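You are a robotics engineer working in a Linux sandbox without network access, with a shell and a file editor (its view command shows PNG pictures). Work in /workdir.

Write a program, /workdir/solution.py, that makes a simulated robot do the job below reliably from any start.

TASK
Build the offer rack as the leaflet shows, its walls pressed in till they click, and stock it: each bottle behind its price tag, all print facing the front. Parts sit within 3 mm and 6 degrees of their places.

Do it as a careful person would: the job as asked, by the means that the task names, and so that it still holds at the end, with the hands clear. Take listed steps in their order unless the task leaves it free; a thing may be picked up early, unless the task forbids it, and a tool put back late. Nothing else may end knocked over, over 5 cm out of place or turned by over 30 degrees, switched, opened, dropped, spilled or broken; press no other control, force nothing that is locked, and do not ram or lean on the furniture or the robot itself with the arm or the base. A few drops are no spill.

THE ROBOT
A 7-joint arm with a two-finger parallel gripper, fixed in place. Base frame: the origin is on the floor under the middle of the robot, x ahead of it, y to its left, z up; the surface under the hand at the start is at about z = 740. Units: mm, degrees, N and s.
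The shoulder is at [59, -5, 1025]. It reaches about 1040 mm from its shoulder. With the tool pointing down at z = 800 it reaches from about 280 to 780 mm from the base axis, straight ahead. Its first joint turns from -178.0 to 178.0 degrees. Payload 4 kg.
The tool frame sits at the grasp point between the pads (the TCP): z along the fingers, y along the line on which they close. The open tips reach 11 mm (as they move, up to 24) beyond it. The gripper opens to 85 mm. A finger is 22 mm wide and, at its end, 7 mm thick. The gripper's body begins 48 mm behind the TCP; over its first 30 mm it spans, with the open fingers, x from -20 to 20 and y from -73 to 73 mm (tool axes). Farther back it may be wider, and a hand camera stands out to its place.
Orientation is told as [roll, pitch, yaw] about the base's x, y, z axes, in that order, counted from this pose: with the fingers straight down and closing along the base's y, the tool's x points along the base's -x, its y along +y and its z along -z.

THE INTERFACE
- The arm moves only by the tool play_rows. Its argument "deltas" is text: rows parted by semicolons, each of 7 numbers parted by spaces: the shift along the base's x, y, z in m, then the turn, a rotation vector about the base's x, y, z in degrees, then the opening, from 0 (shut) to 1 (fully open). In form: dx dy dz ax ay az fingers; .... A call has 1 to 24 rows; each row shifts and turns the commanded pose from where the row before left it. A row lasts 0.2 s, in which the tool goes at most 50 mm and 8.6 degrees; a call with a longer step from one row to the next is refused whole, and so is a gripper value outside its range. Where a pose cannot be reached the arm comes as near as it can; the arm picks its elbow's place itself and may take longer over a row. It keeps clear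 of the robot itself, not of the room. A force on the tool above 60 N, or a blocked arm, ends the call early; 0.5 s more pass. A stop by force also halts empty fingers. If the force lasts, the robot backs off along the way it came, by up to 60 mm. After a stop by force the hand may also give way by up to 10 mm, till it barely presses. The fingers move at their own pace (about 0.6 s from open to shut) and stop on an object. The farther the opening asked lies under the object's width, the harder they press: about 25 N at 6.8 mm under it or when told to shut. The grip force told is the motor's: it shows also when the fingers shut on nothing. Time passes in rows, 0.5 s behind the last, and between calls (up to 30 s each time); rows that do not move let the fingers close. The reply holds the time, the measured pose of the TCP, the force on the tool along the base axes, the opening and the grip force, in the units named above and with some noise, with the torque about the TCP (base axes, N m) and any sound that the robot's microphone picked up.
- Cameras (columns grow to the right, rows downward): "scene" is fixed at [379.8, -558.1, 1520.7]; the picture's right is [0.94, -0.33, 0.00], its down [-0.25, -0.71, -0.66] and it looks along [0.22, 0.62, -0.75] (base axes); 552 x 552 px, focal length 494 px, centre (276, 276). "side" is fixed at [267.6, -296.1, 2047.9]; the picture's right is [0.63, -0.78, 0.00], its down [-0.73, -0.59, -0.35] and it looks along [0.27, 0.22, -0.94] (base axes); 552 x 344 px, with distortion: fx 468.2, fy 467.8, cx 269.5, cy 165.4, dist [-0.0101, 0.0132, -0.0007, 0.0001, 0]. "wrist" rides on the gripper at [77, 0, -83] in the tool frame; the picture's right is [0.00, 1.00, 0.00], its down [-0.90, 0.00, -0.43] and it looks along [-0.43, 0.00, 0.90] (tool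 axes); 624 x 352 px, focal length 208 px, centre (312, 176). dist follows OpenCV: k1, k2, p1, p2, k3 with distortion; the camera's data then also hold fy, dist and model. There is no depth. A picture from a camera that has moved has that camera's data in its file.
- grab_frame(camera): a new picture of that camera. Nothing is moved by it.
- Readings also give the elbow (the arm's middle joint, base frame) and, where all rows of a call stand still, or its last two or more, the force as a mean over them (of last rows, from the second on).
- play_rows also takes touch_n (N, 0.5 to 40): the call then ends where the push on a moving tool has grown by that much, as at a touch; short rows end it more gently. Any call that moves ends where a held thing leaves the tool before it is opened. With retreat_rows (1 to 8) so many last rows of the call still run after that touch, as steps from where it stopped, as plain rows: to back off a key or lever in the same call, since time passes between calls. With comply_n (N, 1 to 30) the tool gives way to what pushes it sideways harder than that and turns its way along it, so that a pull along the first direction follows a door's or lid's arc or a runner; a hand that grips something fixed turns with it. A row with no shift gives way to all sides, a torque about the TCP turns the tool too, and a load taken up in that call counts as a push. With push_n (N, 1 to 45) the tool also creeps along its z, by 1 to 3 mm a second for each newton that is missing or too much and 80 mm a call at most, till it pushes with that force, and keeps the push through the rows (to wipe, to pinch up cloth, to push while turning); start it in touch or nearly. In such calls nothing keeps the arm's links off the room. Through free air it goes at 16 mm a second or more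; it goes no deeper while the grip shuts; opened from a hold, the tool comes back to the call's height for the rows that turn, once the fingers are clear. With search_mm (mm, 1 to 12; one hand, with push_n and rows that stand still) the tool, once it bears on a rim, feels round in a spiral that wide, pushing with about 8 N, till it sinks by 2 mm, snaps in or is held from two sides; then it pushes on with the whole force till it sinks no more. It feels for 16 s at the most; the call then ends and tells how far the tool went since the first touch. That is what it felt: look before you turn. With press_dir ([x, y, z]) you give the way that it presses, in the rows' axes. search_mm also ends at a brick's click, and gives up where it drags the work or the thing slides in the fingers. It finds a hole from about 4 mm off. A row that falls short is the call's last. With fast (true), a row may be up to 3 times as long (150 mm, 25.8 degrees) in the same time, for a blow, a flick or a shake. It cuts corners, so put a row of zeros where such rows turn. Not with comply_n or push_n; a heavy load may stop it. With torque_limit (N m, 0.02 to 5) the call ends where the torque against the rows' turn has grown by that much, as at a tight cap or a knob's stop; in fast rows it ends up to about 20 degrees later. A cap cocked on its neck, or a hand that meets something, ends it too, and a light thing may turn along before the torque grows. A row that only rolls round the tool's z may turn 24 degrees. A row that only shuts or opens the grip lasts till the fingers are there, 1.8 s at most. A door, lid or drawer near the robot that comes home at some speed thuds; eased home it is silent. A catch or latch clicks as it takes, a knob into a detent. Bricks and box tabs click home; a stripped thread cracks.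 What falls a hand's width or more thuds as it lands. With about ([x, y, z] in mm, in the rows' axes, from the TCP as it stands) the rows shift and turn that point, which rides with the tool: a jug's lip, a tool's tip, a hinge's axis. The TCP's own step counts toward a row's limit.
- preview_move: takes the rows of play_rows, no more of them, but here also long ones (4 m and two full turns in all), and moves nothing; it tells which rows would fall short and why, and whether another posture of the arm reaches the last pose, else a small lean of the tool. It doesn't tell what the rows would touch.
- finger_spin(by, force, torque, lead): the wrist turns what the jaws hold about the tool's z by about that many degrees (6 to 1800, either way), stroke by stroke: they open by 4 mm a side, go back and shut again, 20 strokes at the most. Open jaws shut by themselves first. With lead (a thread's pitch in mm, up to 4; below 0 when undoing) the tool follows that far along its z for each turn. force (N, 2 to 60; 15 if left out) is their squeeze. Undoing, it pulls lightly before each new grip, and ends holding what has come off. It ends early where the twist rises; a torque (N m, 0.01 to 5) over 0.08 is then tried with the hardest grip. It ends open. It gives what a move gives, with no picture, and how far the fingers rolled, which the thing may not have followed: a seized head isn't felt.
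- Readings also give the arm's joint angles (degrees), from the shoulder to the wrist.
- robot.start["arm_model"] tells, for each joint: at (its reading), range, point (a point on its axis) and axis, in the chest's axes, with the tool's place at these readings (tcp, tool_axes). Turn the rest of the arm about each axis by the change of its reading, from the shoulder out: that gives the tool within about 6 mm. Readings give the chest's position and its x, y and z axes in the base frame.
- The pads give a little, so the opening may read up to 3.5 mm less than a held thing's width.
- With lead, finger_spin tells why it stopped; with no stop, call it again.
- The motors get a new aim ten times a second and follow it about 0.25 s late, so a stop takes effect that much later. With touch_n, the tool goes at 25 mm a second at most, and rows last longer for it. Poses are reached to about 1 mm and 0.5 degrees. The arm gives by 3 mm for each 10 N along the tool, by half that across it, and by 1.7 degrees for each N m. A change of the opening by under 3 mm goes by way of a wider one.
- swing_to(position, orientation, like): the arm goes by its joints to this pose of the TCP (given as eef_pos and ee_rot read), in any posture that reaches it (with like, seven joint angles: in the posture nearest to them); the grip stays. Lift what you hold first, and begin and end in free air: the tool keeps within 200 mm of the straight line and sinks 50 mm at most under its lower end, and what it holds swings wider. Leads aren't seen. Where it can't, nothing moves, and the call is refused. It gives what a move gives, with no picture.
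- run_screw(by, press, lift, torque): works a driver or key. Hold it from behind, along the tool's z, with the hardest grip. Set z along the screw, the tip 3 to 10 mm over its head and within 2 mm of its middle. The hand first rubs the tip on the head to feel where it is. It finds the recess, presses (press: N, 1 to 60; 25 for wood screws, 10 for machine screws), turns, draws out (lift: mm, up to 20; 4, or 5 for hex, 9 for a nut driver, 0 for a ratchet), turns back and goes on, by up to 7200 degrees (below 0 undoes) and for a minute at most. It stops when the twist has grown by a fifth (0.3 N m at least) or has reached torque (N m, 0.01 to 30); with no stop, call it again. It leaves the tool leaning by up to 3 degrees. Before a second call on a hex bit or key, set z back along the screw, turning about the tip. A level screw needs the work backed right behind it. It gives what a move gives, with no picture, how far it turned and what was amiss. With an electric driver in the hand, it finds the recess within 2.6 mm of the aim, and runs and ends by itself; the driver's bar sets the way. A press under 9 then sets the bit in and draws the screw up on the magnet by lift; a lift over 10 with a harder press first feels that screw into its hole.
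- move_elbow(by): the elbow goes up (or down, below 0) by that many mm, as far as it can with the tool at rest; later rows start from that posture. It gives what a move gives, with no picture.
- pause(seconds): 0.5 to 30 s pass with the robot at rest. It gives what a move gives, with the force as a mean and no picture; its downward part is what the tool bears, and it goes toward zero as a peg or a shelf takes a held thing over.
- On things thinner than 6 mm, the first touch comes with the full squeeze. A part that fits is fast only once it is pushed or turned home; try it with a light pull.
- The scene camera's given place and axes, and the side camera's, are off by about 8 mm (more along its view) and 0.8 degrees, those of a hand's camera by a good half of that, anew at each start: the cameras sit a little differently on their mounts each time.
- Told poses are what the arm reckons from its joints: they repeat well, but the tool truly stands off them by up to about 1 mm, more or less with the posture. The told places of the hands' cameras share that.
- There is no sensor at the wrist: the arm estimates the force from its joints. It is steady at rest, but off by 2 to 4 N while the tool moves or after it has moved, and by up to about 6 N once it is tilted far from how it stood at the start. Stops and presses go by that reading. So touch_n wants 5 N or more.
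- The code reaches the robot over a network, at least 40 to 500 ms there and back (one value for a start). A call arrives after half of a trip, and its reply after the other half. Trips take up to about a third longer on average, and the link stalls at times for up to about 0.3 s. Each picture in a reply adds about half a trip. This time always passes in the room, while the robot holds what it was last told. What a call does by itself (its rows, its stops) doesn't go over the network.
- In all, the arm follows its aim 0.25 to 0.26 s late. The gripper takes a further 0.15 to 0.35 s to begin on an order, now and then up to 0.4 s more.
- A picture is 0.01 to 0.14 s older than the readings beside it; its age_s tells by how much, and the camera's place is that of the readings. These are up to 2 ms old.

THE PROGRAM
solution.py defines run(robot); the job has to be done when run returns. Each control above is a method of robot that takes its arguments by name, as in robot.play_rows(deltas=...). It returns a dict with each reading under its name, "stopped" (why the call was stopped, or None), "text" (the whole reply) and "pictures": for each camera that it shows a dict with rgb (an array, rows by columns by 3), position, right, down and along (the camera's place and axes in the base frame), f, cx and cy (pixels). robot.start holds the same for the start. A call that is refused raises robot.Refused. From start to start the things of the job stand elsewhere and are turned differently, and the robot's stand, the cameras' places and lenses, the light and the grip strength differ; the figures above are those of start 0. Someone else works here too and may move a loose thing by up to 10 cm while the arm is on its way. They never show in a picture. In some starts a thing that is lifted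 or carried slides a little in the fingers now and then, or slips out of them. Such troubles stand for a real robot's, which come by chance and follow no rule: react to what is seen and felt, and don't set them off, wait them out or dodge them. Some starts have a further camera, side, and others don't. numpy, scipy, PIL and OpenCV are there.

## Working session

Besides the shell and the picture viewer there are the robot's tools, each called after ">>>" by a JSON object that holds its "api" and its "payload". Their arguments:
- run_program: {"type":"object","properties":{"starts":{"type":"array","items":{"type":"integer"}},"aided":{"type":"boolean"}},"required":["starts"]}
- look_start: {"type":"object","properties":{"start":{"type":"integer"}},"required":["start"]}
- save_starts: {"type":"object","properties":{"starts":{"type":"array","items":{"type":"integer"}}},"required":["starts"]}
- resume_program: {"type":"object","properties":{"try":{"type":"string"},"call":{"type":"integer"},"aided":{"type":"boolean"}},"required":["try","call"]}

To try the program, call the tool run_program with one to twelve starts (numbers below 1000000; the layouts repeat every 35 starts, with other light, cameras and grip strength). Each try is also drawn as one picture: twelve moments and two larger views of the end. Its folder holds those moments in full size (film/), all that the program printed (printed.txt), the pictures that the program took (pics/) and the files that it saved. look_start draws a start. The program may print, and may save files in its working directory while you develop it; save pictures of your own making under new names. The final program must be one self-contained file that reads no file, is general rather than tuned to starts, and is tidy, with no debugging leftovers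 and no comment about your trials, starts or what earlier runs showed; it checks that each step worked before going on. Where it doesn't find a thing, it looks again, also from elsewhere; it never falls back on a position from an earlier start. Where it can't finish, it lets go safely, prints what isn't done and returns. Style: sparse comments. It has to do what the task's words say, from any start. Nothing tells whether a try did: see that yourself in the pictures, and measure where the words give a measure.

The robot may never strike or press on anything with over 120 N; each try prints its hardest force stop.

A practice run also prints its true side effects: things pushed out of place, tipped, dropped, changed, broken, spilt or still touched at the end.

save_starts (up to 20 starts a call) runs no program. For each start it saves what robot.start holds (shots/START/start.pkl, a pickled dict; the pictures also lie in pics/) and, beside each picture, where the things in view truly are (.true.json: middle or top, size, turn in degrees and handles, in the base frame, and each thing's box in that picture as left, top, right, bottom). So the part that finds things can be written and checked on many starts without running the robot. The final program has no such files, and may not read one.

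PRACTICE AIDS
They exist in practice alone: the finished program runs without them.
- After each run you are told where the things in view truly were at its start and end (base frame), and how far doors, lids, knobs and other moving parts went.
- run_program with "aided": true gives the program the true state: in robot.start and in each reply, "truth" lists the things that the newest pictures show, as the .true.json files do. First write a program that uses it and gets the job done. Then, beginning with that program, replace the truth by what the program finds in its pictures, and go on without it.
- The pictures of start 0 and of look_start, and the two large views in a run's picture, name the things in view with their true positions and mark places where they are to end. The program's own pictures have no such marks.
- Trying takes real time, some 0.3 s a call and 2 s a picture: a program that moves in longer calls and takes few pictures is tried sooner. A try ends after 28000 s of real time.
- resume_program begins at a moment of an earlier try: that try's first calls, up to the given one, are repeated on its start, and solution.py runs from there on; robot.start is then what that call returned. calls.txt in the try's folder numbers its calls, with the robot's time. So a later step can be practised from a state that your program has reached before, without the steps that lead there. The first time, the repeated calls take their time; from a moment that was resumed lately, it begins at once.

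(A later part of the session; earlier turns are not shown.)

```bash
cd /workdir; cat runs/029_start315/log.txt | cut -c1-220 | head -300; ls runs/029_start315
```

```text
1 t15.0 swing<travel<travel<views_from<survey  [430.3, 131.2, 1060.1] [0.1, 0.1, -11.2] F[2.0, 1.0, 0.8] g85.3/0.1 q[17, 12, -3, 90, 0, 78, 149]  
2 PIC
3 t17.7 swing<travel<travel<views_from<survey  [300.7, 334.1, 1060.1] [0.0, 0.0, 20.0] F[1.9, 0.1, -1.2] g85.3/0.1 q[51, 14, -4, 87, 1, 78, 145]  
4 PIC
5 t22.0 swing<travel<travel<views_from<survey  [436.1, -109.6, 1060.4] [0.2, 0.2, -41.9] F[1.6, 0.9, -0.3] g85.3/0.1 q[-16, 12, 1, 91, 0, 78, 155]  
6 PIC
7 t31.0 swing<travel<travel<views_from<survey  [686.4, -72.3, 1070.5] [0.0, 12.3, 174.1] F[0.3, 0.6, -2.5] g85.3/0.1 q[-7, 36, 0, 52, 0, 80, 1]  
8 PIC
9 t33.5 swing<travel<travel<views_from<survey  [656.2, 213.5, 1069.9] [0.2, 11.8, -162.2] F[1.8, -0.3, 0.2] g85.3/0.0 q[19, 38, -2, 50, 2, 81, -3]  
10 PIC
11 t36.7 swing<travel<travel<views_from<survey  [512.5, 461.6, 1070.2] [0.2, 11.8, -138.1] F[2.3, -0.9, -1.4] g85.3/0.1 q[46, 40, -1, 45, 2, 83, -4]  
12 PIC
# label unread 6
# found 6 missing [] 
#   plinth at [504, 33, 751] e[0.1, 1.2, 0.0] yaw 0.2 tilt 0/0 
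#   leaflet unseen 
#   header board at [762, 235, 834] e[0.3, 1.6, 0.0] yaw 0.1 tilt 0/0 
#   lutein bottle at [624, -189, 782] e[1.0, 1.4, 0.5] yaw 3.0 tilt 0/0 
#   lutein bottle at [607, -263, 782] e[0.1, 0.9, 0.5] yaw 1.7 tilt 0/0 
#   iron bottle at [732, -121, 782] e[0.2, 1.9, 0.5] yaw -2.1 tilt 0/0 
#   iron bottle at [536, -151, 782] e[-0.4, 0.7, 0.5] yaw -1.7 tilt 0/0 
#   front fence at [657, 201, 762] e[3.3, 1.0, 0.0] yaw 0.2 tilt 0/0 
#   divider at [601, 366, 768] e[-0.1, 1.3, 0.0] yaw -0.3 tilt 0/0 
#   divider at [522, 256, 768] e[-0.7, 0.7, 0.0] yaw -0.2 tilt 0/0 
#   divider at [507, 184, 768] e[-0.6, 1.7, 0.0] yaw 0.1 tilt 0/0 
#   lutein price tag at [446, -138, 758] e[1.1, 1.3, 0.0] yaw 1.4 tilt 0/0 
#   iron price tag at [476, -294, 758] e[0.5, 0.3, 0.0] yaw 0.3 tilt 0/0
13 t52.2 swing<travel<travel<views_from<survey  [460.1, -20.7, 910.1] [-0.1, 8.1, -175.9] F[1.5, 0.7, -0.8] g85.3/0.1 q[-4, 17, 0, 115, -2, 40, 10]  
14 PIC
15 t58.5 swing<travel<travel<views_from<survey  [497.4, 21.9, 910.0] [-8.2, 0.2, 93.7] F[0.9, -0.1, -0.2] g85.3/0.1 q[2, 21, 0, 108, 0, 42, -89]  
16 PIC
17 t69.3 swing<travel<travel<views_from<survey  [415.0, 47.9, 909.9] [8.1, 0.3, -86.4] F[1.9, -0.7, -1.0] g85.3/0.1 q[5, 12, -4, 122, 2, 38, 84]  
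18 PIC
19 t73.5 swing<travel<travel<views_from<survey  [461.8, 91.2, 909.7] [3.5, -7.4, -21.5] F[1.2, 0.5, -0.2] g85.3/0.1 q[11, 18, -3, 113, 4, 41, 142]  
20 PIC
# found 10 missing [] 
#   plinth at [504, 33, 751] e[0.1, 1.2, 0.0] yaw 0.2 tilt 0/0 
#   leaflet unseen 
#   leaflet unseen 
#   header board at [762, 235, 834] e[0.3, 1.9, -0.0] yaw 0.1 tilt 0/0 
#   lutein bottle at [624, -189, 782] e[0.7, 1.2, 0.5] yaw 1.1 tilt 0/0 
#   lutein bottle at [607, -263, 782] e[0.1, 0.9, 0.5] yaw -0.6 tilt 0/0 
#   iron bottle at [732, -122, 782] e[0.5, 1.1, 0.5] yaw -1.0 tilt 0/0 
#   iron bottle at [536, -151, 782] e[-0.2, 0.7, 0.5] yaw -2.0 tilt 0/0 
#   front fence at [656, 201, 762] e[1.6, 1.4, 0.0] yaw -0.7 tilt 0/0 
#   divider at [602, 367, 768] e[0.7, 1.9, -0.0] yaw 0.4 tilt 0/0 
#   divider at [524, 256, 768] e[0.7, 1.5, 0.0] yaw 0.4 tilt 0/0 
#   divider at [508, 183, 768] e[0.3, 1.4, 0.0] yaw 0.7 tilt 0/0 
#   lutein price tag at [446, -138, 758] e[1.1, 0.9, 0.0] yaw 1.1 tilt 0/0 
#   iron price tag at [475, -292, 758] e[0.3, 2.0, 0.0] yaw -0.3 tilt 0/0
21 t92.5 swing<travel<travel<views_from<examine  [635.9, 154.5, 955.1] [10.0, 7.6, -73.3] F[1.4, 1.0, -1.0] g85.3/0.0 q[12, 36, 2, 74, -11, 62, 101]  
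22 PIC
23 t96.2 swing<travel<travel<views_from<examine  [798.4, 137.8, 996.3] [15.7, 15.3, -116.6] F[0.9, 1.2, -1.4] g85.3/0.0 q[10, 50, 2, 42, -4, 66, 53]  
24 PIC
# confirm 2 header board at [763, 233, 834] e[0.5, 0.3, -0.0] yaw 0.3 tilt 0/0
# examined 2 header board at [763, 233, 834] e[0.5, 0.3, -0.0] yaw 0.3 tilt 0/0
25 t101.0 grip<take<perform  [798.3, 137.8, 996.8] [15.7, 15.3, -116.5] F[0.8, 1.5, -1.8] g25.5/0.1 q[10, 50, 2, 42, -4, 66, 53]  
26 t103.9 swing<travel<travel<take  [726.6, 219.4, 991.2] [10.3, 7.9, -73.2] F[1.1, -0.7, -1.2] g25.5/0.1 q[15, 52, 0, 36, -8, 82, 92]  
27 t105.0 follow<go<travel<travel  [762.6, 231.5, 953.7] [10.3, 7.9, -73.3] F[2.2, -0.2, -1.2] g25.5/0.1 q[15, 62, 0, 22, -8, 86, 91]  
28 PIC
# confirm 3 header board at [762, 233, 834] e[0.3, 0.3, -0.0] yaw 0.2 tilt 0/0
29 t106.6 follow<go<take  [762.2, 231.0, 953.3] [10.3, 7.9, -73.3] F[2.5, -0.6, -2.1] g25.5/0.0 q[15, 62, 0, 22, -8, 86, 91]  
30 t108.7 follow<approach<take {'touch_n': 9} [761.9, 231.0, 925.3] [10.2, 7.9, -73.2] F[1.3, 0.6, -0.5] g25.5/0.0 q[15, 62, 0, 28, -8, 80, 92]  
31 t110.2 follow<approach<take {'touch_n': 9} [762.0, 230.9, 910.6] [10.3, 7.9, -73.3] F[1.2, -1.0, 0.4] g25.5/0.2 q[15, 62, 0, 31, -8, 78, 92]  
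32 t111.9 follow<take<perform  [734.1, 223.1, 910.4] [10.3, 7.9, -73.2] F[0.3, -0.8, -0.6] g25.5/0.0 q[14, 55, -1, 45, -8, 70, 93]  
33 t113.2 grip<take<perform  [734.1, 223.1, 910.4] [10.3, 7.9, -73.3] F[0.1, -0.7, -1.2] g9.1/0.1 q[14, 55, -1, 45, -8, 70, 93]  
34 t114.8 grip<take<perform  [734.1, 223.1, 910.4] [10.3, 7.9, -73.3] F[-0.2, -0.7, -1.2] g2.9/16.2 q[14, 55, -1, 45, -8, 70, 93]  
# took header board lean 8 cost 3.5 gap 25 foot False tipped True
35 t116.3 follow<withdraw<perform<advance  [733.8, 223.1, 952.6] [10.3, 7.9, -73.2] F[0.4, 1.0, -2.7] g2.9/16.4 q[14, 54, -1, 39, -8, 77, 92]  
36 t122.8 follow<travel<travel<carry_to  [679.0, 43.1, 953.8] [3.3, 8.3, -92.9] F[2.9, -0.4, -0.7] g2.9/16.6 q[1, 44, 3, 59, -11, 74, 90]  
37 t125.9 follow<travel<travel<carry_to  [565.8, 19.8, 965.2] [0.1, 8.1, -99.8] F[0.0, 0.4, -0.2] g2.9/16.7 q[-1, 30, 3, 83, -10, 67, 88]  
38 t126.8 follow<go<travel<travel  [566.1, 19.7, 965.0] [0.1, 8.1, -99.8] F[0.0, 0.9, 0.2] g2.9/16.3 q[-1, 30, 3, 83, -10, 67, 88]  
39 PIC
# confirm 1 plinth at [504, 33, 751] e[0.1, 1.0, 0.0] yaw 0.3 tilt 0/0
40 t128.3 follow<go<carry_to  [566.1, 19.7, 965.0] [0.1, 8.1, -99.8] F[-0.2, 0.8, 0.4] g2.9/16.5 q[-1, 30, 3, 83, -10, 67, 88]  
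41 t130.2 follow<approach<insert<put {'touch_n': 7} [565.6, 20.2, 953.3] [0.0, 8.1, -99.8] F[-1.2, 3.7, -2.0] g2.9/16.6 q[-1, 30, 3, 84, -10, 65, 88] snap stopped in row 5: touch; the commanded pose now lies on the row's
42 t131.5 grip<let_go<put  [565.7, 19.6, 953.5] [0.0, 8.1, -99.8] F[0.7, 2.1, 0.4] g14.0/0.1 q[-1, 30, 3, 84, -10, 66, 88]  
43 t133.0 follow<withdraw<let_go<put  [566.4, 19.2, 996.4] [0.1, 8.1, -99.7] F[1.3, 0.6, 1.4] g14.0/0.0 q[-1, 28, 3, 79, -10, 72, 87]  
44 t138.3 swing<travel<travel<views_from<examine  [705.1, 89.8, 889.8] [0.0, -0.1, -144.7] F[1.9, 0.2, -1.1] g14.0/0.0 q[8, 55, 0, 47, 0, 78, 28]  
45 t139.4 follow<go<travel<travel  [704.3, 89.4, 852.0] [0.0, -0.2, -144.7] F[3.0, 1.8, 1.1] g14.0/0.1 q[8, 57, 0, 51, 0, 73, 28]  
46 t141.1 grip<views_from<examine  [704.3, 89.5, 852.5] [0.0, -0.1, -144.7] F[3.2, 1.9, 0.9] g85.3/0.0 q[8, 57, 0, 51, 0, 73, 28]  
47 PIC
48 t142.6 follow<go<rise<travel  [704.4, 88.5, 890.3] [0.0, -0.1, -144.7] F[3.0, 0.4, 1.2] g85.3/0.0 q[8, 55, 0, 48, 0, 78, 28]  
49 t149.0 swing<travel<travel<views_from<examine  [662.9, 304.1, 874.1] [10.2, -19.3, -11.4] F[1.5, 0.1, -1.6] g85.3/0.2 q[28, 44, -1, 77, 8, 37, 136]  
50 PIC
# confirm 2 front fence at [655, 200, 762] e[0.8, 0.4, 0.0] yaw -0.1 tilt 0/0
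# examined 2 front fence at [655, 200, 762] e[0.8, 0.4, 0.0] yaw -0.1 tilt 0/0
51 t152.8 grip<take<perform  [662.9, 303.9, 874.1] [10.2, -19.3, -11.4] F[1.4, 0.3, -1.3] g22.4/0.0 q[28, 44, -1, 77, 8, 37, 136]  
52 t153.9 follow<go<rise<travel  [662.9, 304.2, 911.8] [10.4, -19.5, -11.5] F[0.6, 0.5, -2.5] g22.4/0.0 q[28, 42, -2, 75, 8, 42, 136]  
53 t158.5 swing<travel<travel<take  [654.5, 200.5, 898.2] [-0.1, -0.2, -99.0] F[2.5, 0.5, -0.2] g22.4/0.0 q[19, 51, 1, 55, -1, 75, 63]  
54 t159.9 follow<go<travel<travel  [654.9, 200.9, 822.6] [-0.1, -0.2, -99.0] F[3.0, 1.0, 0.5] g22.4/0.0 q[19, 55, 1, 60, -1, 65, 63]  
55 PIC
# confirm 3 front fence at [655, 200, 762] e[0.8, 0.2, 0.0] yaw -0.1 tilt 0/0
56 t161.2 follow<go<take  [654.6, 200.8, 822.4] [-0.1, -0.2, -99.0] F[3.6, 0.9, 0.2] g22.4/0.1 q[19, 55, 1, 60, -1, 65, 63]  
57 t163.4 follow<approach<take {'touch_n': 9} [655.1, 200.2, 794.5] [-0.1, -0.2, -99.0] F[2.7, 1.6, -1.7] g22.4/0.1 q[19, 57, 1, 62, 0, 62, 63]  
58 t164.9 follow<approach<take {'touch_n': 9} [654.3, 199.9, 779.2] [-0.1, -0.2, -99.0] F[2.1, 3.0, -0.3] g22.4/0.1 q[19, 58, 1, 62, 0, 60, 63]  
59 t166.2 grip<take<perform  [654.3, 199.9, 779.3] [-0.1, -0.2, -99.0] F[2.0, 2.8, -0.2] g11.2/0.0 q[19, 58, 1, 62, 0, 60, 63]  
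60 t167.6 grip<take<perform  [654.3, 199.9, 779.2] [-0.1, -0.2, -99.0] F[2.2, 2.4, -0.4] g2.9/16.1 q[19, 58, 1, 62, 0, 60, 63]  
# took front fence lean 0 cost 0.0 gap 22 foot False tipped False
61 t169.1 follow<withdraw<perform<advance  [654.9, 200.4, 821.7] [-0.1, -0.2, -99.0] F[2.0, 2.1, -0.7] g2.9/16.0 q[19, 55, 0, 60, 0, 65, 63]  
62 t175.7 follow<travel<travel<carry_to  [509.0, 158.5, 876.8] [-0.1, -0.1, -94.6] F[1.6, -0.4, -0.1] g2.9/15.9 q[18, 33, -1, 95, 1, 52, 65]  
# DROP front fence row 10 of 16 over [8, 9, 10, 11, 12, 13, 14, 15] seated 1
63 t179.6 follow<travel<travel<carry_to  [456.7, 40.9, 832.9] [0.0, 0.0, -99.7] F[2.5, -0.8, -0.3] g0.0/17.2 q[5, 29, -1, 113, 1, 38, 74]  
# MISHAP in advance the front fence slipped out of the fingers
64 t180.7 follow<withdraw<recover  [456.1, 40.9, 858.5] [0.0, 0.0, -99.7] F[1.3, 1.2, -0.4] g0.0/16.9 q[5, 26, -1, 111, 1, 42, 74]  
65 t181.9 follow<go<rise<travel  [456.2, 41.2, 896.3] [0.0, 0.0, -99.7] F[1.9, 1.6, -0.1] g0.0/16.8 q[5, 23, -1, 109, 1, 49, 74]  
66 t186.7 swing<travel<travel<views_from<survey  [430.8, 131.8, 1060.1] [-0.2, 0.0, -11.0] F[1.8, 1.0, -0.1] g0.0/16.9 q[18, 12, -2, 90, 1, 78, 149]  
67 t188.5 grip<views_from<survey<recover  [430.9, 131.6, 1060.0] [-0.2, 0.0, -11.0] F[1.8, 1.6, 0.1] g85.3/0.1 q[18, 12, -2, 90, 1, 78, 149]  
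68 PIC
69 t191.2 swing<travel<travel<views_from<survey  [300.9, 335.0, 1059.8] [0.0, 0.0, 20.1] F[1.5, 0.0, 0.7] g85.3/0.0 q[52, 14, -2, 87, 1, 78, 145]  
70 PIC
71 t195.6 swing<travel<travel<views_from<survey  [436.1, -109.1, 1060.4] [0.1, 0.2, -41.9] F[2.3, 0.6, -2.0] g85.3/0.1 q[-15, 12, 2, 91, 0, 78, 155]  
72 PIC
73 t204.6 swing<travel<travel<views_from<survey  [686.5, -72.5, 1070.6] [0.0, 12.0, 174.0] F[0.5, 1.3, -2.7] g85.3/0.1 q[-7, 37, 0, 51, 0, 80, 1]  
74 PIC
75 t207.2 swing<travel<travel<views_from<survey  [656.2, 213.2, 1070.3] [-0.1, 11.8, -162.1] F[1.0, 0.3, 0.2] g85.3/0.1 q[20, 37, 0, 50, 0, 81, -2]  
76 PIC
77 t210.3 swing<travel<travel<views_from<survey  [512.9, 460.9, 1070.6] [0.1, 11.8, -138.2] F[1.3, 1.3, -2.0] g85.3/0.0 q[45, 40, -2, 45, 2, 83, -5]  
78 PIC
# found 6 missing [] 
#   plinth at [504, 33, 751] e[0.2, 1.1, 0.0] yaw 0.1 tilt 0/0 
#   leaflet unseen 
#   lutein bottle at [624, -189, 782] e[1.1, 1.4, 0.5] yaw 3.3 tilt 0/0 
#   lutein bottle at [607, -263, 782] e[0.3, 1.0, 0.5] yaw 1.7 tilt 0/0 
#   iron bottle at [733, -121, 782] e[0.7, 2.5, 0.5] yaw -4.5 tilt 0/0 
#   iron bottle at [536, -151, 782] e[-0.3, 0.7, 0.5] yaw -1.2 tilt 0/0 
#   front fence at [464, 71, 784] e[-1.3, -0.6, -0.0] yaw -2.7 tilt 0/0 
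#   divider at [601, 366, 768] e[-0.1, 1.3, -0.0] yaw -0.1 tilt 0/0 
#   divider at [522, 256, 768] e[-0.8, 0.6, -0.0] yaw -0.2 tilt 0/0 
#   divider at [507, 183, 768] e[-0.9, 1.5, 0.0] yaw 0.2 tilt 0/0 
#   lutein price tag at [446, -138, 758] e[1.3, 0.9, 0.0] yaw 0.6 tilt 0/0 
#   iron price tag at [476, -294, 758] e[0.7, 0.2, 0.0] yaw 0.8 tilt 0/0
79 t231.5 swing<travel<travel<views_from<examine  [559.7, 173.5, 880.4] [15.4, -9.5, 130.6] F[1.4, 0.5, 0.2] g85.3/0.0 q[18, 52, 2, 59, -4, 87, -64]  
80 t232.6 follow<go<travel<travel  [559.5, 174.2, 842.4] [15.4, -9.6, 130.6] F[3.5, -0.3, 0.9] g85.3/0.1 q[18, 54, 2, 62, -4, 82, -64]  
81 PIC
82 t234.4 follow<go<rise<travel  [559.2, 174.4, 919.7] [15.2, -9.5, 130.6] F[2.5, 2.1, 0.6] g85.3/0.0 q[18, 49, 2, 56, -4, 92, -65]  
83 t239.7 swing<travel<travel<views_from<examine  [401.8, 177.2, 912.4] [0.0, 0.1, 42.2] F[1.2, -1.2, 0.7] g85.3/0.0 q[50, 21, 30, 110, -13, 52, -151]  
84 t240.8 follow<go<travel<travel  [401.9, 176.9, 873.8] [0.1, 0.2, 42.1] F[0.8, 0.5, -0.7] g85.3/0.0 q[48, 25, 28, 114, -16, 46, -148]  
85 PIC
# confirm 2 front fence at [466, 73, 784] e[0.7, 1.0, -0.0] yaw -0.5 tilt 0/0
# examined 2 front fence at [466, 73, 784] e[0.7, 1.0, -0.0] yaw -0.5 tilt 0/0
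# ACCEPT 8 0 False off [32.6, -2.7, 10.0] 1.4 true ([205.1, 83.0, -22.5], 15, 0)
86 t243.7 grip<take<perform  [402.1, 177.0, 874.3] [0.0, 0.1, 42.2] F[0.7, 0.3, -0.3] g22.4/0.0 q[48, 25, 28, 114, -16, 46, -148]  
87 t246.7 swing<travel<travel<take  [465.9, 72.7, 881.6] [0.1, -0.1, 81.6] F[0.5, 0.2, -0.4] g22.4/0.1 q[11, 26, 2, 107, -1, 47, -107]  
88 t247.9 follow<go<travel<travel  [466.3, 73.0, 843.8] [0.2, -0.1, 81.6] F[1.1, 1.5, 0.2] g22.4/0.1 q[11, 30, 2, 110, -2, 41, -107]  
89 PIC
# confirm 3 front fence at [466, 73, 784] e[0.8, 1.1, -0.0] yaw -0.3 tilt 0/0
90 t249.3 follow<go<take  [466.1, 72.9, 844.2] [0.2, -0.1, 81.6] F[1.7, 1.9, 0.2] g22.4/0.0 q[11, 30, 2, 110, -2, 41, -107]  
91 t251.4 follow<approach<take {'touch_n': 9} [465.5, 72.8, 816.0] [0.2, -0.1, 81.6] F[1.7, 1.3, -0.2] g22.4/0.0 q[11, 33, 2, 111, -2, 36, -106]  
92 t253.0 follow<approach<take {'touch_n': 9} [466.1, 73.8, 801.1] [0.2, -0.1, 81.6] F[3.0, 1.4, -0.4] g22.4/0.1 q[11, 34, 2, 112, -2, 34, -106]  
93 t254.1 grip<take<perform  [466.1, 73.8, 801.3] [0.2, -0.1, 81.6] F[3.0, 1.4, -0.8] g10.4/0.1 q[11, 34, 2, 112, -2, 34, -106]  
94 t255.4 grip<take<perform  [466.0, 73.8, 801.2] [0.2, -0.1, 81.6] F[2.9, 1.1, -0.7] g2.9/15.8 q[11, 34, 2, 112, -2, 34, -106]  
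# took front fence lean 0 cost 0.0 gap 22 foot False tipped False
95 t256.9 follow<withdraw<perform<advance  [465.9, 73.6, 843.7] [0.1, -0.1, 81.6] F[1.3, 1.4, 0.6] g2.9/16.3 q[12, 30, 2, 110, -2, 41, -106]  
96 t263.3 follow<travel<travel<carry_to  [438.6, 69.7, 836.0] [0.1, -0.2, -163.6] F[2.0, 1.8, -1.9] g2.9/15.9 q[-12, 32, -30, 114, 24, 40, -18]  
97 t267.7 follow<travel<travel<carry_to  [457.0, 40.4, 832.7] [0.1, 0.3, -99.7] F[3.7, 1.6, -0.6] g2.9/16.6 q[-26, 39, -47, 112, 39, 46, 37]  
98 t268.6 follow<go<travel<travel  [457.0, 40.5, 832.5] [0.1, 0.3, -99.7] F[3.4, 1.6, -0.5] g2.9/16.1 q[-26, 39, -47, 112, 39, 46, 37]  
99 PIC
# confirm 1 plinth at [504, 33, 751] e[0.3, 0.8, 0.0] yaw 0.2 tilt 0/0
100 t270.0 follow<go<carry_to  [457.0, 40.5, 832.6] [0.1, 0.3, -99.7] F[3.7, 1.5, -0.5] g2.9/16.0 q[-26, 39, -47, 112, 39, 46, 37]  
101 t271.7 follow<approach<insert<put {'touch_n': 7} [456.7, 40.4, 817.1] [0.0, 0.3, -99.7] F[1.6, 0.1, -0.2] g2.9/16.1 q[-25, 40, -46, 113, 41, 44, 36]  
102 t273.2 follow<approach<insert<put {'touch_n': 7} [457.1, 40.3, 804.0] [0.0, 0.3, -99.7] F[1.5, -0.7, -0.5] g2.9/16.2 q[-24, 42, -44, 113, 43, 42, 35]  
103 t274.6 follow<approach<insert<put {'touch_n': 7} [456.9, 39.7, 800.1] [0.0, 0.2, -99.7] F[0.5, -0.9, -0.4] g2.9/16.1 q[-24, 42, -43, 114, 43, 42, 34]  stopped in row 3: touch; the commanded pose now lies on the row's
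104 t277.8 press<insert<put {'push_n': 14, 'search_mm': 4} [456.0, 39.1, 790.7] [0.0, -0.2, -100.0] F[0.7, -0.3, 0.8] g3.1/16.2 q[-23, 43, -42, 114, 44, 41, 33] snap stopped in row 5: it sank and bears again, or is held 
105 t279.2 grip<let_go<put  [456.0, 39.1, 790.7] [0.0, -0.2, -100.0] F[1.2, 0.1, -0.3] g14.0/0.0 q[-23, 43, -42, 114, 44, 41, 33]  
106 t280.7 follow<withdraw<let_go<put  [456.2, 39.1, 832.9] [0.1, -0.1, -100.0] F[2.0, 2.4, -1.0] g14.0/0.0 q[-26, 38, -46, 112, 39, 46, 38]  
107 t288.4 follow<go<rise<travel  [456.2, 38.8, 909.2] [0.1, -0.1, -100.0] F[1.0, -0.6, -1.0] g14.0/0.1 q[-31, 32, -53, 106, 30, 57, 45]  
108 t292.3 swing<travel<travel<views_from<examine  [430.9, 292.5, 883.6] [-12.2, -13.3, -110.8] F[2.1, -0.7, -0.1] g14.0/0.0 q[35, 44, -2, 75, -2, 79, 32]  
109 t294.0 grip<views_from<examine  [430.9, 292.2, 883.9] [-12.2, -13.3, -110.9] F[1.9, 0.6, 0.9] g85.3/0.0 q[35, 44, -2, 75, -2, 79, 32]  
110 PIC
111 t299.2 swing<travel<travel<views_from<examine  [483.7, 167.9, 886.4] [13.4, -11.8, 156.4] F[2.1, 1.0, -0.7] g85.3/0.1 q[22, 42, 0, 79, 1, 77, -45]  
112 PIC
# confirm 2 divider at [523, 256, 768] e[0.0, 0.6, -0.0] yaw -0.5 tilt 0/0
# examined 2 divider at [523, 256, 768] e[0.0, 0.6, -0.0] yaw -0.5 tilt 0/0
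113 t303.6 grip<take<perform  [483.7, 168.0, 886.4] [13.4, -11.9, 156.5] F[1.9, 0.6, -0.5] g22.1/0.0 q[22, 42, 0, 79, 1, 77, -45]  
114 t306.5 swing<travel<travel<take  [535.8, 260.9, 906.9] [-0.1, -7.9, -157.4] F[2.9, 1.5, -0.5] g22.1/0.0 q[28, 44, -1, 67, 0, 77, -6]  
115 t307.8 follow<go<travel<travel  [536.3, 261.5, 830.3] [-0.1, -8.0, -157.4] F[1.6, 0.5, 0.1] g22.1/0.1 q[28, 49, -1, 72, 0, 66, -6]  
116 PIC
# confirm 3 divider at [523, 255, 768] e[0.1, 0.4, -0.0] yaw -0.3 tilt 0/0
117 t309.2 follow<go<take  [536.1, 261.4, 830.6] [-0.1, -7.9, -157.4] F[1.8, 0.3, -0.2] g22.1/0.0 q[28, 49, -1, 72, 0, 66, -6]  
118 t311.4 follow<approach<take {'touch_n': 9} [535.5, 261.3, 803.3] [-0.1, -7.9, -157.4] F[0.5, 0.4, 0.7] g22.1/0.1 q[28, 51, -1, 74, 0, 63, -6]  
119 t312.9 follow<approach<take {'touch_n': 9} [536.2, 260.5, 787.5] [-0.1, -8.0, -157.4] F[1.4, 1.4, 1.8] g22.1/0.0 q[28, 52, -1, 74, 0, 61, -6]  
120 t314.2 grip<take<perform  [536.1, 260.4, 787.5] [-0.1, -8.0, -157.4] F[1.3, 1.2, 1.6] g10.9/0.1 q[28, 52, -1, 74, 0, 61, -6]  
121 t315.5 grip<take<perform  [536.1, 260.4, 787.5] [-0.1, -8.0, -157.4] F[1.3, 1.7, 1.6] g3.9/17.7 q[28, 52, -1, 74, 0, 61, -6]  
# took divider lean 8 cost 0.0 gap 22 foot False tipped False
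122 t317.1 follow<withdraw<perform<advance  [536.6, 260.7, 830.4] [-0.2, -7.9, -157.5] F[2.3, 0.2, 0.1] g3.9/17.6 q[28, 49, -1, 72, 0, 66, -6]  
123 t322.9 follow<travel<travel<carry_to  [640.0, 192.3, 832.4] [-4.5, -4.5, -114.0] F[2.8, -0.3, 1.5] g0.0/17.1 q[14, 57, -10, 54, 8, 75, 43]  stopped in row 17: the held thing left the tool
# MISHAP in advance the divider slipped out of the fingers
124 t324.1 follow<withdraw<recover  [639.4, 193.2, 857.3] [-4.6, -4.4, -113.9] F[2.1, 0.1, 1.4] g0.0/16.8 q[15, 56, -10, 53, 8, 78, 43]  
125 t325.2 follow<go<rise<travel  [640.0, 192.7, 896.1] [-4.5, -4.4, -113.9] F[1.4, 0.8, 0.1] g0.0/17.4 q[15, 54, -10, 49, 8, 84, 44]  
126 t331.4 swing<travel<travel<views_from<survey  [430.7, 131.4, 1060.2] [-0.1, -0.1, -10.9] F[1.5, 0.4, -1.1] g0.0/17.4 q[19, 12, -1, 90, 0, 78, 150]  
127 t333.2 grip<views_from<survey<recover  [430.7, 131.4, 1060.4] [-0.1, -0.1, -10.9] F[1.2, 0.6, -1.1] g85.3/0.0 q[19, 12, -1, 90, 0, 78, 150]  
128 PIC
129 t335.9 swing<travel<travel<views_from<survey  [301.0, 335.0, 1060.0] [-0.1, 0.0, 19.9] F[1.6, 0.7, -0.5] g85.3/0.1 q[52, 14, -3, 87, 1, 78, 145]  
130 PIC
131 t340.3 swing<travel<travel<views_from<survey  [437.0, -109.0, 1060.3] [0.0, -0.2, -41.8] F[2.1, 2.1, -0.3] g85.3/0.0 q[-17, 12, -1, 91, 0, 77, 154]  
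132 PIC
133 t349.2 swing<travel<travel<views_from<survey  [685.8, -72.3, 1070.0] [0.1, 12.2, 174.2] F[1.1, 1.6, -1.0] g85.3/0.1 q[-6, 36, 1, 52, -1, 80, 2]  
134 PIC
135 t351.9 swing<travel<travel<views_from<survey  [656.0, 213.9, 1069.7] [0.3, 11.8, -162.2] F[2.0, 0.6, -2.2] g85.3/0.1 q[20, 38, -1, 50, 1, 81, -2]  
136 PIC
137 t355.1 swing<travel<travel<views_from<survey  [513.0, 460.5, 1069.9] [-0.2, 11.9, -137.9] F[0.7, 0.6, -1.4] g85.3/0.1 q[45, 40, -1, 46, 1, 83, -4]  
138 PIC
# found 6 missing [] 
#   plinth at [504, 33, 751] e[0.2, 1.0, 0.0] yaw 0.1 tilt 0/0 
#   leaflet unseen 
#   leaflet unseen 
#   lutein bottle at [624, -189, 782] e[0.9, 1.3, 0.5] yaw 3.4 tilt 0/0 
#   lutein bottle at [607, -263, 782] e[0.2, 0.8, 0.5] yaw 1.7 tilt 0/0 
#   iron bottle at [733, -121, 782] e[0.7, 2.3, 0.5] yaw -4.0 tilt 0/0 
#   iron bottle at [536, -151, 782] e[-0.4, 0.7, 0.5] yaw -1.2 tilt 0/0 
#   divider at [601, 366, 768] e[-0.3, 1.2, -0.0] yaw -0.1 tilt 0/0 
#   divider at [622, 251, 745] e[0.1, 1.3, 0.6] yaw 0.6 tilt 95/95 
#   divider at [507, 183, 768] e[-0.8, 1.4, 0.0] yaw 0.2 tilt 0/0 
#   lutein price tag at [446, -138, 758] e[1.2, 1.2, 0.0] yaw 1.0 tilt 0/0 
#   iron price tag at [476, -294, 758] e[0.7, 0.3, 0.0] yaw 0.5 tilt 0/0
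139 t383.3 swing<travel<travel<views_from<examine  [687.4, 300.2, 911.0] [20.4, -7.8, -48.0] F[0.4, 0.7, -1.4] g85.3/0.1 q[26, 44, 0, 70, 2, 44, 106]  
140 t384.5 follow<go<travel<travel  [687.8, 300.0, 873.3] [20.4, -7.8, -48.0] F[1.9, -1.6, -1.1] g85.3/0.1 q[26, 47, 0, 72, 3, 39, 106]  
141 PIC
142 t386.0 follow<go<rise<travel  [686.6, 299.7, 911.1] [20.4, -7.8, -48.0] F[0.5, 0.9, -2.5] g85.3/0.1 q[26, 44, -1, 70, 3, 44, 106]  
143 t390.9 swing<travel<travel<views_from<examine  [680.9, 152.7, 882.7] [5.0, 0.1, -136.5] F[1.3, 1.5, -2.0] g85.3/0.0 q[16, 51, 1, 57, 4, 70, 26]  
144 t392.0 follow<go<travel<travel  [681.2, 153.4, 844.3] [5.0, 0.0, -136.4] F[3.7, -0.3, -2.6] g85.3/0.1 q[16, 53, 1, 60, 4, 65, 26]  
145 PIC
146 t393.5 follow<go<rise<travel  [681.0, 153.3, 882.6] [4.9, 0.1, -136.4] F[2.6, 0.3, -3.3] g85.3/0.0 q[16, 51, 1, 57, 4, 70, 26]  
147 t396.2 swing<travel<travel<views_from<examine  [501.7, 229.2, 873.5] [0.2, 0.2, -91.3] F[1.1, 0.5, 0.3] g85.3/0.0 q[26, 35, -1, 91, 1, 54, 61]  
148 t397.3 follow<go<travel<travel  [501.2, 229.3, 834.6] [-0.1, 0.1, -91.4] F[1.1, 0.6, -0.4] g85.3/0.1 q[26, 39, -1, 93, 1, 48, 61]  
149 PIC
# confirm 3 divider at [622, 251, 745] e[0.0, 1.3, 0.6] yaw 0.5 tilt 95/95
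# examined 3 divider at [622, 251, 745] e[0.0, 1.3, 0.6] yaw 0.5 tilt 95/95
150 t400.9 follow<go<rise<travel  [500.8, 229.2, 986.8] [0.0, 0.2, -91.3] F[2.4, -0.8, -1.7] g85.3/0.1 q[26, 28, -3, 80, 1, 71, 60]  
151 t412.7 swing<travel<travel<views_from<examine  [715.0, -234.7, 1002.4] [-3.1, -22.0, -0.7] F[1.2, 2.0, -1.9] g85.3/0.0 q[-21, 40, 3, 60, -8, 58, -156]  
152 t414.2 follow<go<travel<travel  [715.6, -234.6, 889.1] [-3.1, -22.1, -0.7] F[0.6, 1.9, -2.7] g85.3/0.2 q[-22, 46, 1, 71, -8, 42, -154]  
153 PIC
154 t423.2 swing<travel<travel<views_from<examine  [710.8, -0.3, 880.4] [0.2, 0.1, 178.4] F[-0.2, 1.1, -1.6] g85.3/0.1 q[-1, 55, -2, 49, 2, 76, -2]  
155 PIC
# confirm 2 iron bottle at [733, -122, 782] e[0.5, 1.2, 0.5] yaw -4.0 tilt 0/0
# examined 2 iron bottle at [733, -122, 782] e[0.5, 1.2, 0.5] yaw -0.5 tilt 0/0
156 t426.8 grip<take<perform  [710.8, -0.3, 880.4] [0.2, 0.1, 178.4] F[-0.6, 1.0, -1.8] g23.7/0.0 q[-1, 55, -2, 49, 2, 76, -2]  
157 t429.6 swing<travel<travel<take  [607.6, 213.1, 889.8] [5.0, -0.1, -136.6] F[2.7, -1.6, -0.8] g23.7/0.1 q[23, 44, -1, 70, 6, 64, 17]  
158 t431.6 follow<go<travel<travel  [608.0, 215.0, 815.1] [5.0, 0.0, -136.5] F[1.1, 0.8, -0.6] g23.7/0.0 q[24, 49, 0, 75, 6, 54, 16]  
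159 PIC
# confirm 4 divider at [622, 251, 745] e[0.1, 1.2, 0.6] yaw 0.5 tilt 95/95
160 t433.1 follow<go<take  [607.9, 214.8, 814.7] [5.0, -0.1, -136.5] F[1.5, 1.0, -0.1] g23.7/0.1 q[24, 49, 0, 75, 6, 54, 16]  
161 t435.2 follow<approach<take {'touch_n': 5} [609.8, 212.8, 788.0] [5.0, -0.1, -136.5] F[3.2, 1.0, -0.8] g23.7/0.0 q[23, 52, 0, 76, 6, 51, 16]  
162 t437.2 follow<approach<take {'touch_n': 5} [610.0, 211.4, 768.1] [5.0, -0.1, -136.5] F[1.2, 0.2, 0.4] g23.7/0.1 q[23, 53, 0, 76, 6, 49, 16]  
163 t438.8 grip<take<perform  [610.0, 211.4, 768.4] [5.0, -0.1, -136.5] F[1.2, 0.2, -0.1] g17.2/0.0 q[23, 53, 0, 76, 6, 49, 16]  
164 t440.1 grip<take<perform  [610.0, 211.4, 768.4] [5.0, -0.1, -136.5] F[1.1, 0.4, 0.2] g0.0/16.3 q[23, 53, 0, 76, 6, 49, 16]  
165 t441.4 grip<take<perform  [610.0, 211.4, 768.4] [5.0, -0.1, -136.5] F[1.3, 0.2, 0.2] g23.9/0.1 q[23, 53, 0, 76, 6, 49, 16]  
166 t442.9 follow<withdraw<take  [607.3, 214.3, 810.3] [5.0, 0.0, -136.5] F[-0.3, 0.9, -1.3] g23.9/0.0 q[23, 50, -1, 75, 6, 54, 16]  
# MISHAP in take the fingers missed the divider
# MISHAP in advance the fingers missed the divider
167 t444.1 follow<withdraw<recover  [607.3, 214.4, 835.4] [5.0, 0.0, -136.5] F[1.5, 0.0, -1.2] g23.9/0.0 q[23, 48, -1, 74, 6, 57, 16]  
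168 t445.4 follow<go<rise<travel  [607.2, 213.8, 910.9] [4.9, 0.0, -136.6] F[2.0, -1.2, -0.8] g23.9/0.0 q[23, 43, -1, 69, 6, 67, 17]  
169 t452.9 swing<travel<travel<views_from<survey  [430.4, 131.9, 1060.7] [-0.1, -0.1, -11.3] F[2.4, 0.2, -0.6] g23.9/0.1 q[17, 12, -3, 90, 1, 78, 149]  
170 t454.8 grip<views_from<survey<recover  [430.5, 131.9, 1060.5] [-0.1, -0.1, -10.8] F[1.9, 1.2, 0.0] g85.3/0.0 q[17, 12, -3, 90, 1, 78, 149]  
171 PIC
172 t457.6 swing<travel<travel<views_from<survey  [301.0, 334.9, 1060.1] [0.0, 0.1, 20.0] F[3.0, 1.8, 0.4] g85.3/0.0 q[51, 15, -4, 87, 1, 78, 145]  
173 PIC
174 t462.0 swing<travel<travel<views_from<survey  [436.4, -108.7, 1060.5] [0.1, 0.0, -42.1] F[0.6, 1.3, 0.5] g85.3/0.0 q[-14, 12, 3, 91, -1, 78, 155]  
175 PIC
176 t471.1 swing<travel<travel<views_from<survey  [686.9, -71.5, 1070.3] [0.1, 11.9, 174.1] F[1.2, 0.5, -1.4] g85.3/0.1 q[-6, 37, 2, 51, -2, 80, 2]  
177 PIC
178 t473.7 swing<travel<travel<views_from<survey  [656.3, 213.5, 1070.4] [0.1, 11.8, -162.1] F[1.6, 0.2, -3.5] g85.3/0.0 q[19, 38, -1, 50, 1, 81, -2]  
179 PIC
180 t476.2 swing<travel<travel<views_from<survey  [513.2, 461.8, 1069.9] [0.3, 12.0, -138.0] F[-0.3, 1.7, -0.1] g85.3/0.1 q[46, 40, -1, 46, 2, 83, -4]  
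181 PIC
# found 6 missing [] 
#   plinth at [504, 33, 751] e[0.1, 1.1, 0.0] yaw 0.1 tilt 0/0 
#   leaflet unseen 
#   lutein bottle at [624, -189, 782] e[1.1, 1.3, 0.5] yaw 3.1 tilt 0/0 
#   lutein bottle at [607, -263, 782] e[0.3, 1.0, 0.5] yaw 2.1 tilt 0/0 
#   iron bottle at [733, -121, 782] e[0.7, 2.2, 0.5] yaw -4.5 tilt 0/0 
#   iron bottle at [536, -151, 782] e[-0.2, 0.7, 0.5] yaw -1.7 tilt 0/0 
#   divider at [601, 366, 768] e[-0.0, 1.4, -0.0] yaw -0.3 tilt 0/0 
#   divider at [679, 200, 745] e[-0.1, 0.8, 0.6] yaw 0.1 tilt 95/95 
#   divider at [507, 184, 768] e[-1.1, 1.5, -0.0] yaw 0.0 tilt 0/0 
#   lutein price tag at [446, -137, 758] e[1.3, 1.6, 0.0] yaw 1.0 tilt 0/0 
#   iron price tag at [476, -294, 758] e[0.5, 0.2, 0.0] yaw 0.7 tilt 0/0
182 t503.9 swing<travel<travel<views_from<examine  [592.2, 238.0, 901.4] [16.9, 5.6, 88.8] F[1.6, 0.1, -0.6] g85.3/0.1 q[23, 60, 1, 37, -3, 101, -115]  
183 t505.1 follow<go<travel<travel  [591.3, 237.9, 862.8] [17.2, 5.6, 88.9] F[2.2, 1.6, -1.4] g85.3/0.0 q[23, 62, 2, 41, -3, 96, -114]  
184 PIC
185 t506.6 follow<go<rise<travel  [591.6, 238.1, 901.6] [17.0, 5.6, 88.8] F[1.1, 0.8, -0.1] g85.3/0.0 q[23, 60, 2, 37, -3, 101, -114]  
186 t509.4 swing<travel<travel<views_from<examine  [749.2, 176.3, 899.3] [-4.9, -0.2, 43.1] F[0.4, 1.3, -0.8] g85.3/0.1 q[17, 66, 4, 22, 1, 90, -152]  
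187 t510.6 follow<go<travel<travel  [748.9, 175.7, 860.2] [-4.9, 0.1, 43.1] F[0.8, 1.7, 1.6] g85.3/0.0 q[16, 66, 1, 28, 3, 83, -153]  
188 PIC
189 t512.0 follow<go<rise<travel  [749.3, 175.8, 898.1] [-4.9, 0.0, 43.1] F[0.8, 2.1, -1.1] g85.3/0.0 q[16, 66, 2, 22, 3, 90, -152]  
190 t514.5 swing<travel<travel<views_from<examine  [615.1, 304.8, 873.9] [0.0, -0.1, 42.9] F[2.2, 1.6, -0.3] g85.3/0.0 q[35, 53, 16, 56, -13, 73, -159]  
191 t515.6 follow<go<travel<travel  [615.1, 304.0, 834.0] [0.1, -0.1, 42.9] F[2.0, 1.8, -1.4] g85.3/0.0 q[35, 55, 15, 59, -14, 68, -158]  
192 PIC
# confirm 3 divider at [679, 200, 745] e[0.2, 0.7, 0.6] yaw -0.0 tilt 95/95
# examined 3 divider at [679, 200, 745] e[0.2, 0.7, 0.6] yaw -0.0 tilt 95/95
193 t518.3 follow<go<rise<travel  [615.4, 304.6, 911.2] [0.0, -0.2, 42.9] F[1.3, 2.1, -1.4] g85.3/0.0 q[35, 51, 16, 53, -13, 78, -159]  
194 t520.7 swing<travel<travel<views_from<examine  [663.6, -10.1, 908.0] [-4.9, -0.1, 43.0] F[1.1, 1.0, -0.1] g85.3/0.0 q[2, 44, 2, 67, 2, 66, -138]  
195 t521.8 follow<go<travel<travel  [664.1, -9.7, 868.9] [-4.9, 0.0, 43.0] F[1.6, 0.7, -1.0] g85.3/0.1 q[2, 46, 3, 70, 2, 61, -138]  
196 PIC
197 t531.0 swing<travel<travel<views_from<examine  [703.5, -239.9, 879.7] [-0.1, 0.0, 177.8] F[1.2, 1.5, -1.4] g85.3/0.1 q[-21, 63, 0, 33, 0, 85, 18]  
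198 PIC
# confirm 2 iron bottle at [732, -122, 782] e[0.4, 1.2, 0.5] yaw -4.5 tilt 0/0
# examined 2 iron bottle at [732, -122, 782] e[0.4, 1.2, 0.5] yaw 0.0 tilt 0/0
199 t533.8 grip<take<perform  [703.5, -239.9, 879.8] [0.0, 0.0, 177.8] F[0.9, 1.4, -1.3] g24.4/0.0 q[-21, 63, 0, 33, 0, 85, 18]  
calls.txt
film
film.png
log.txt
pics
printed.txt
rec2.pkl
snap.pkl
solution.py
```

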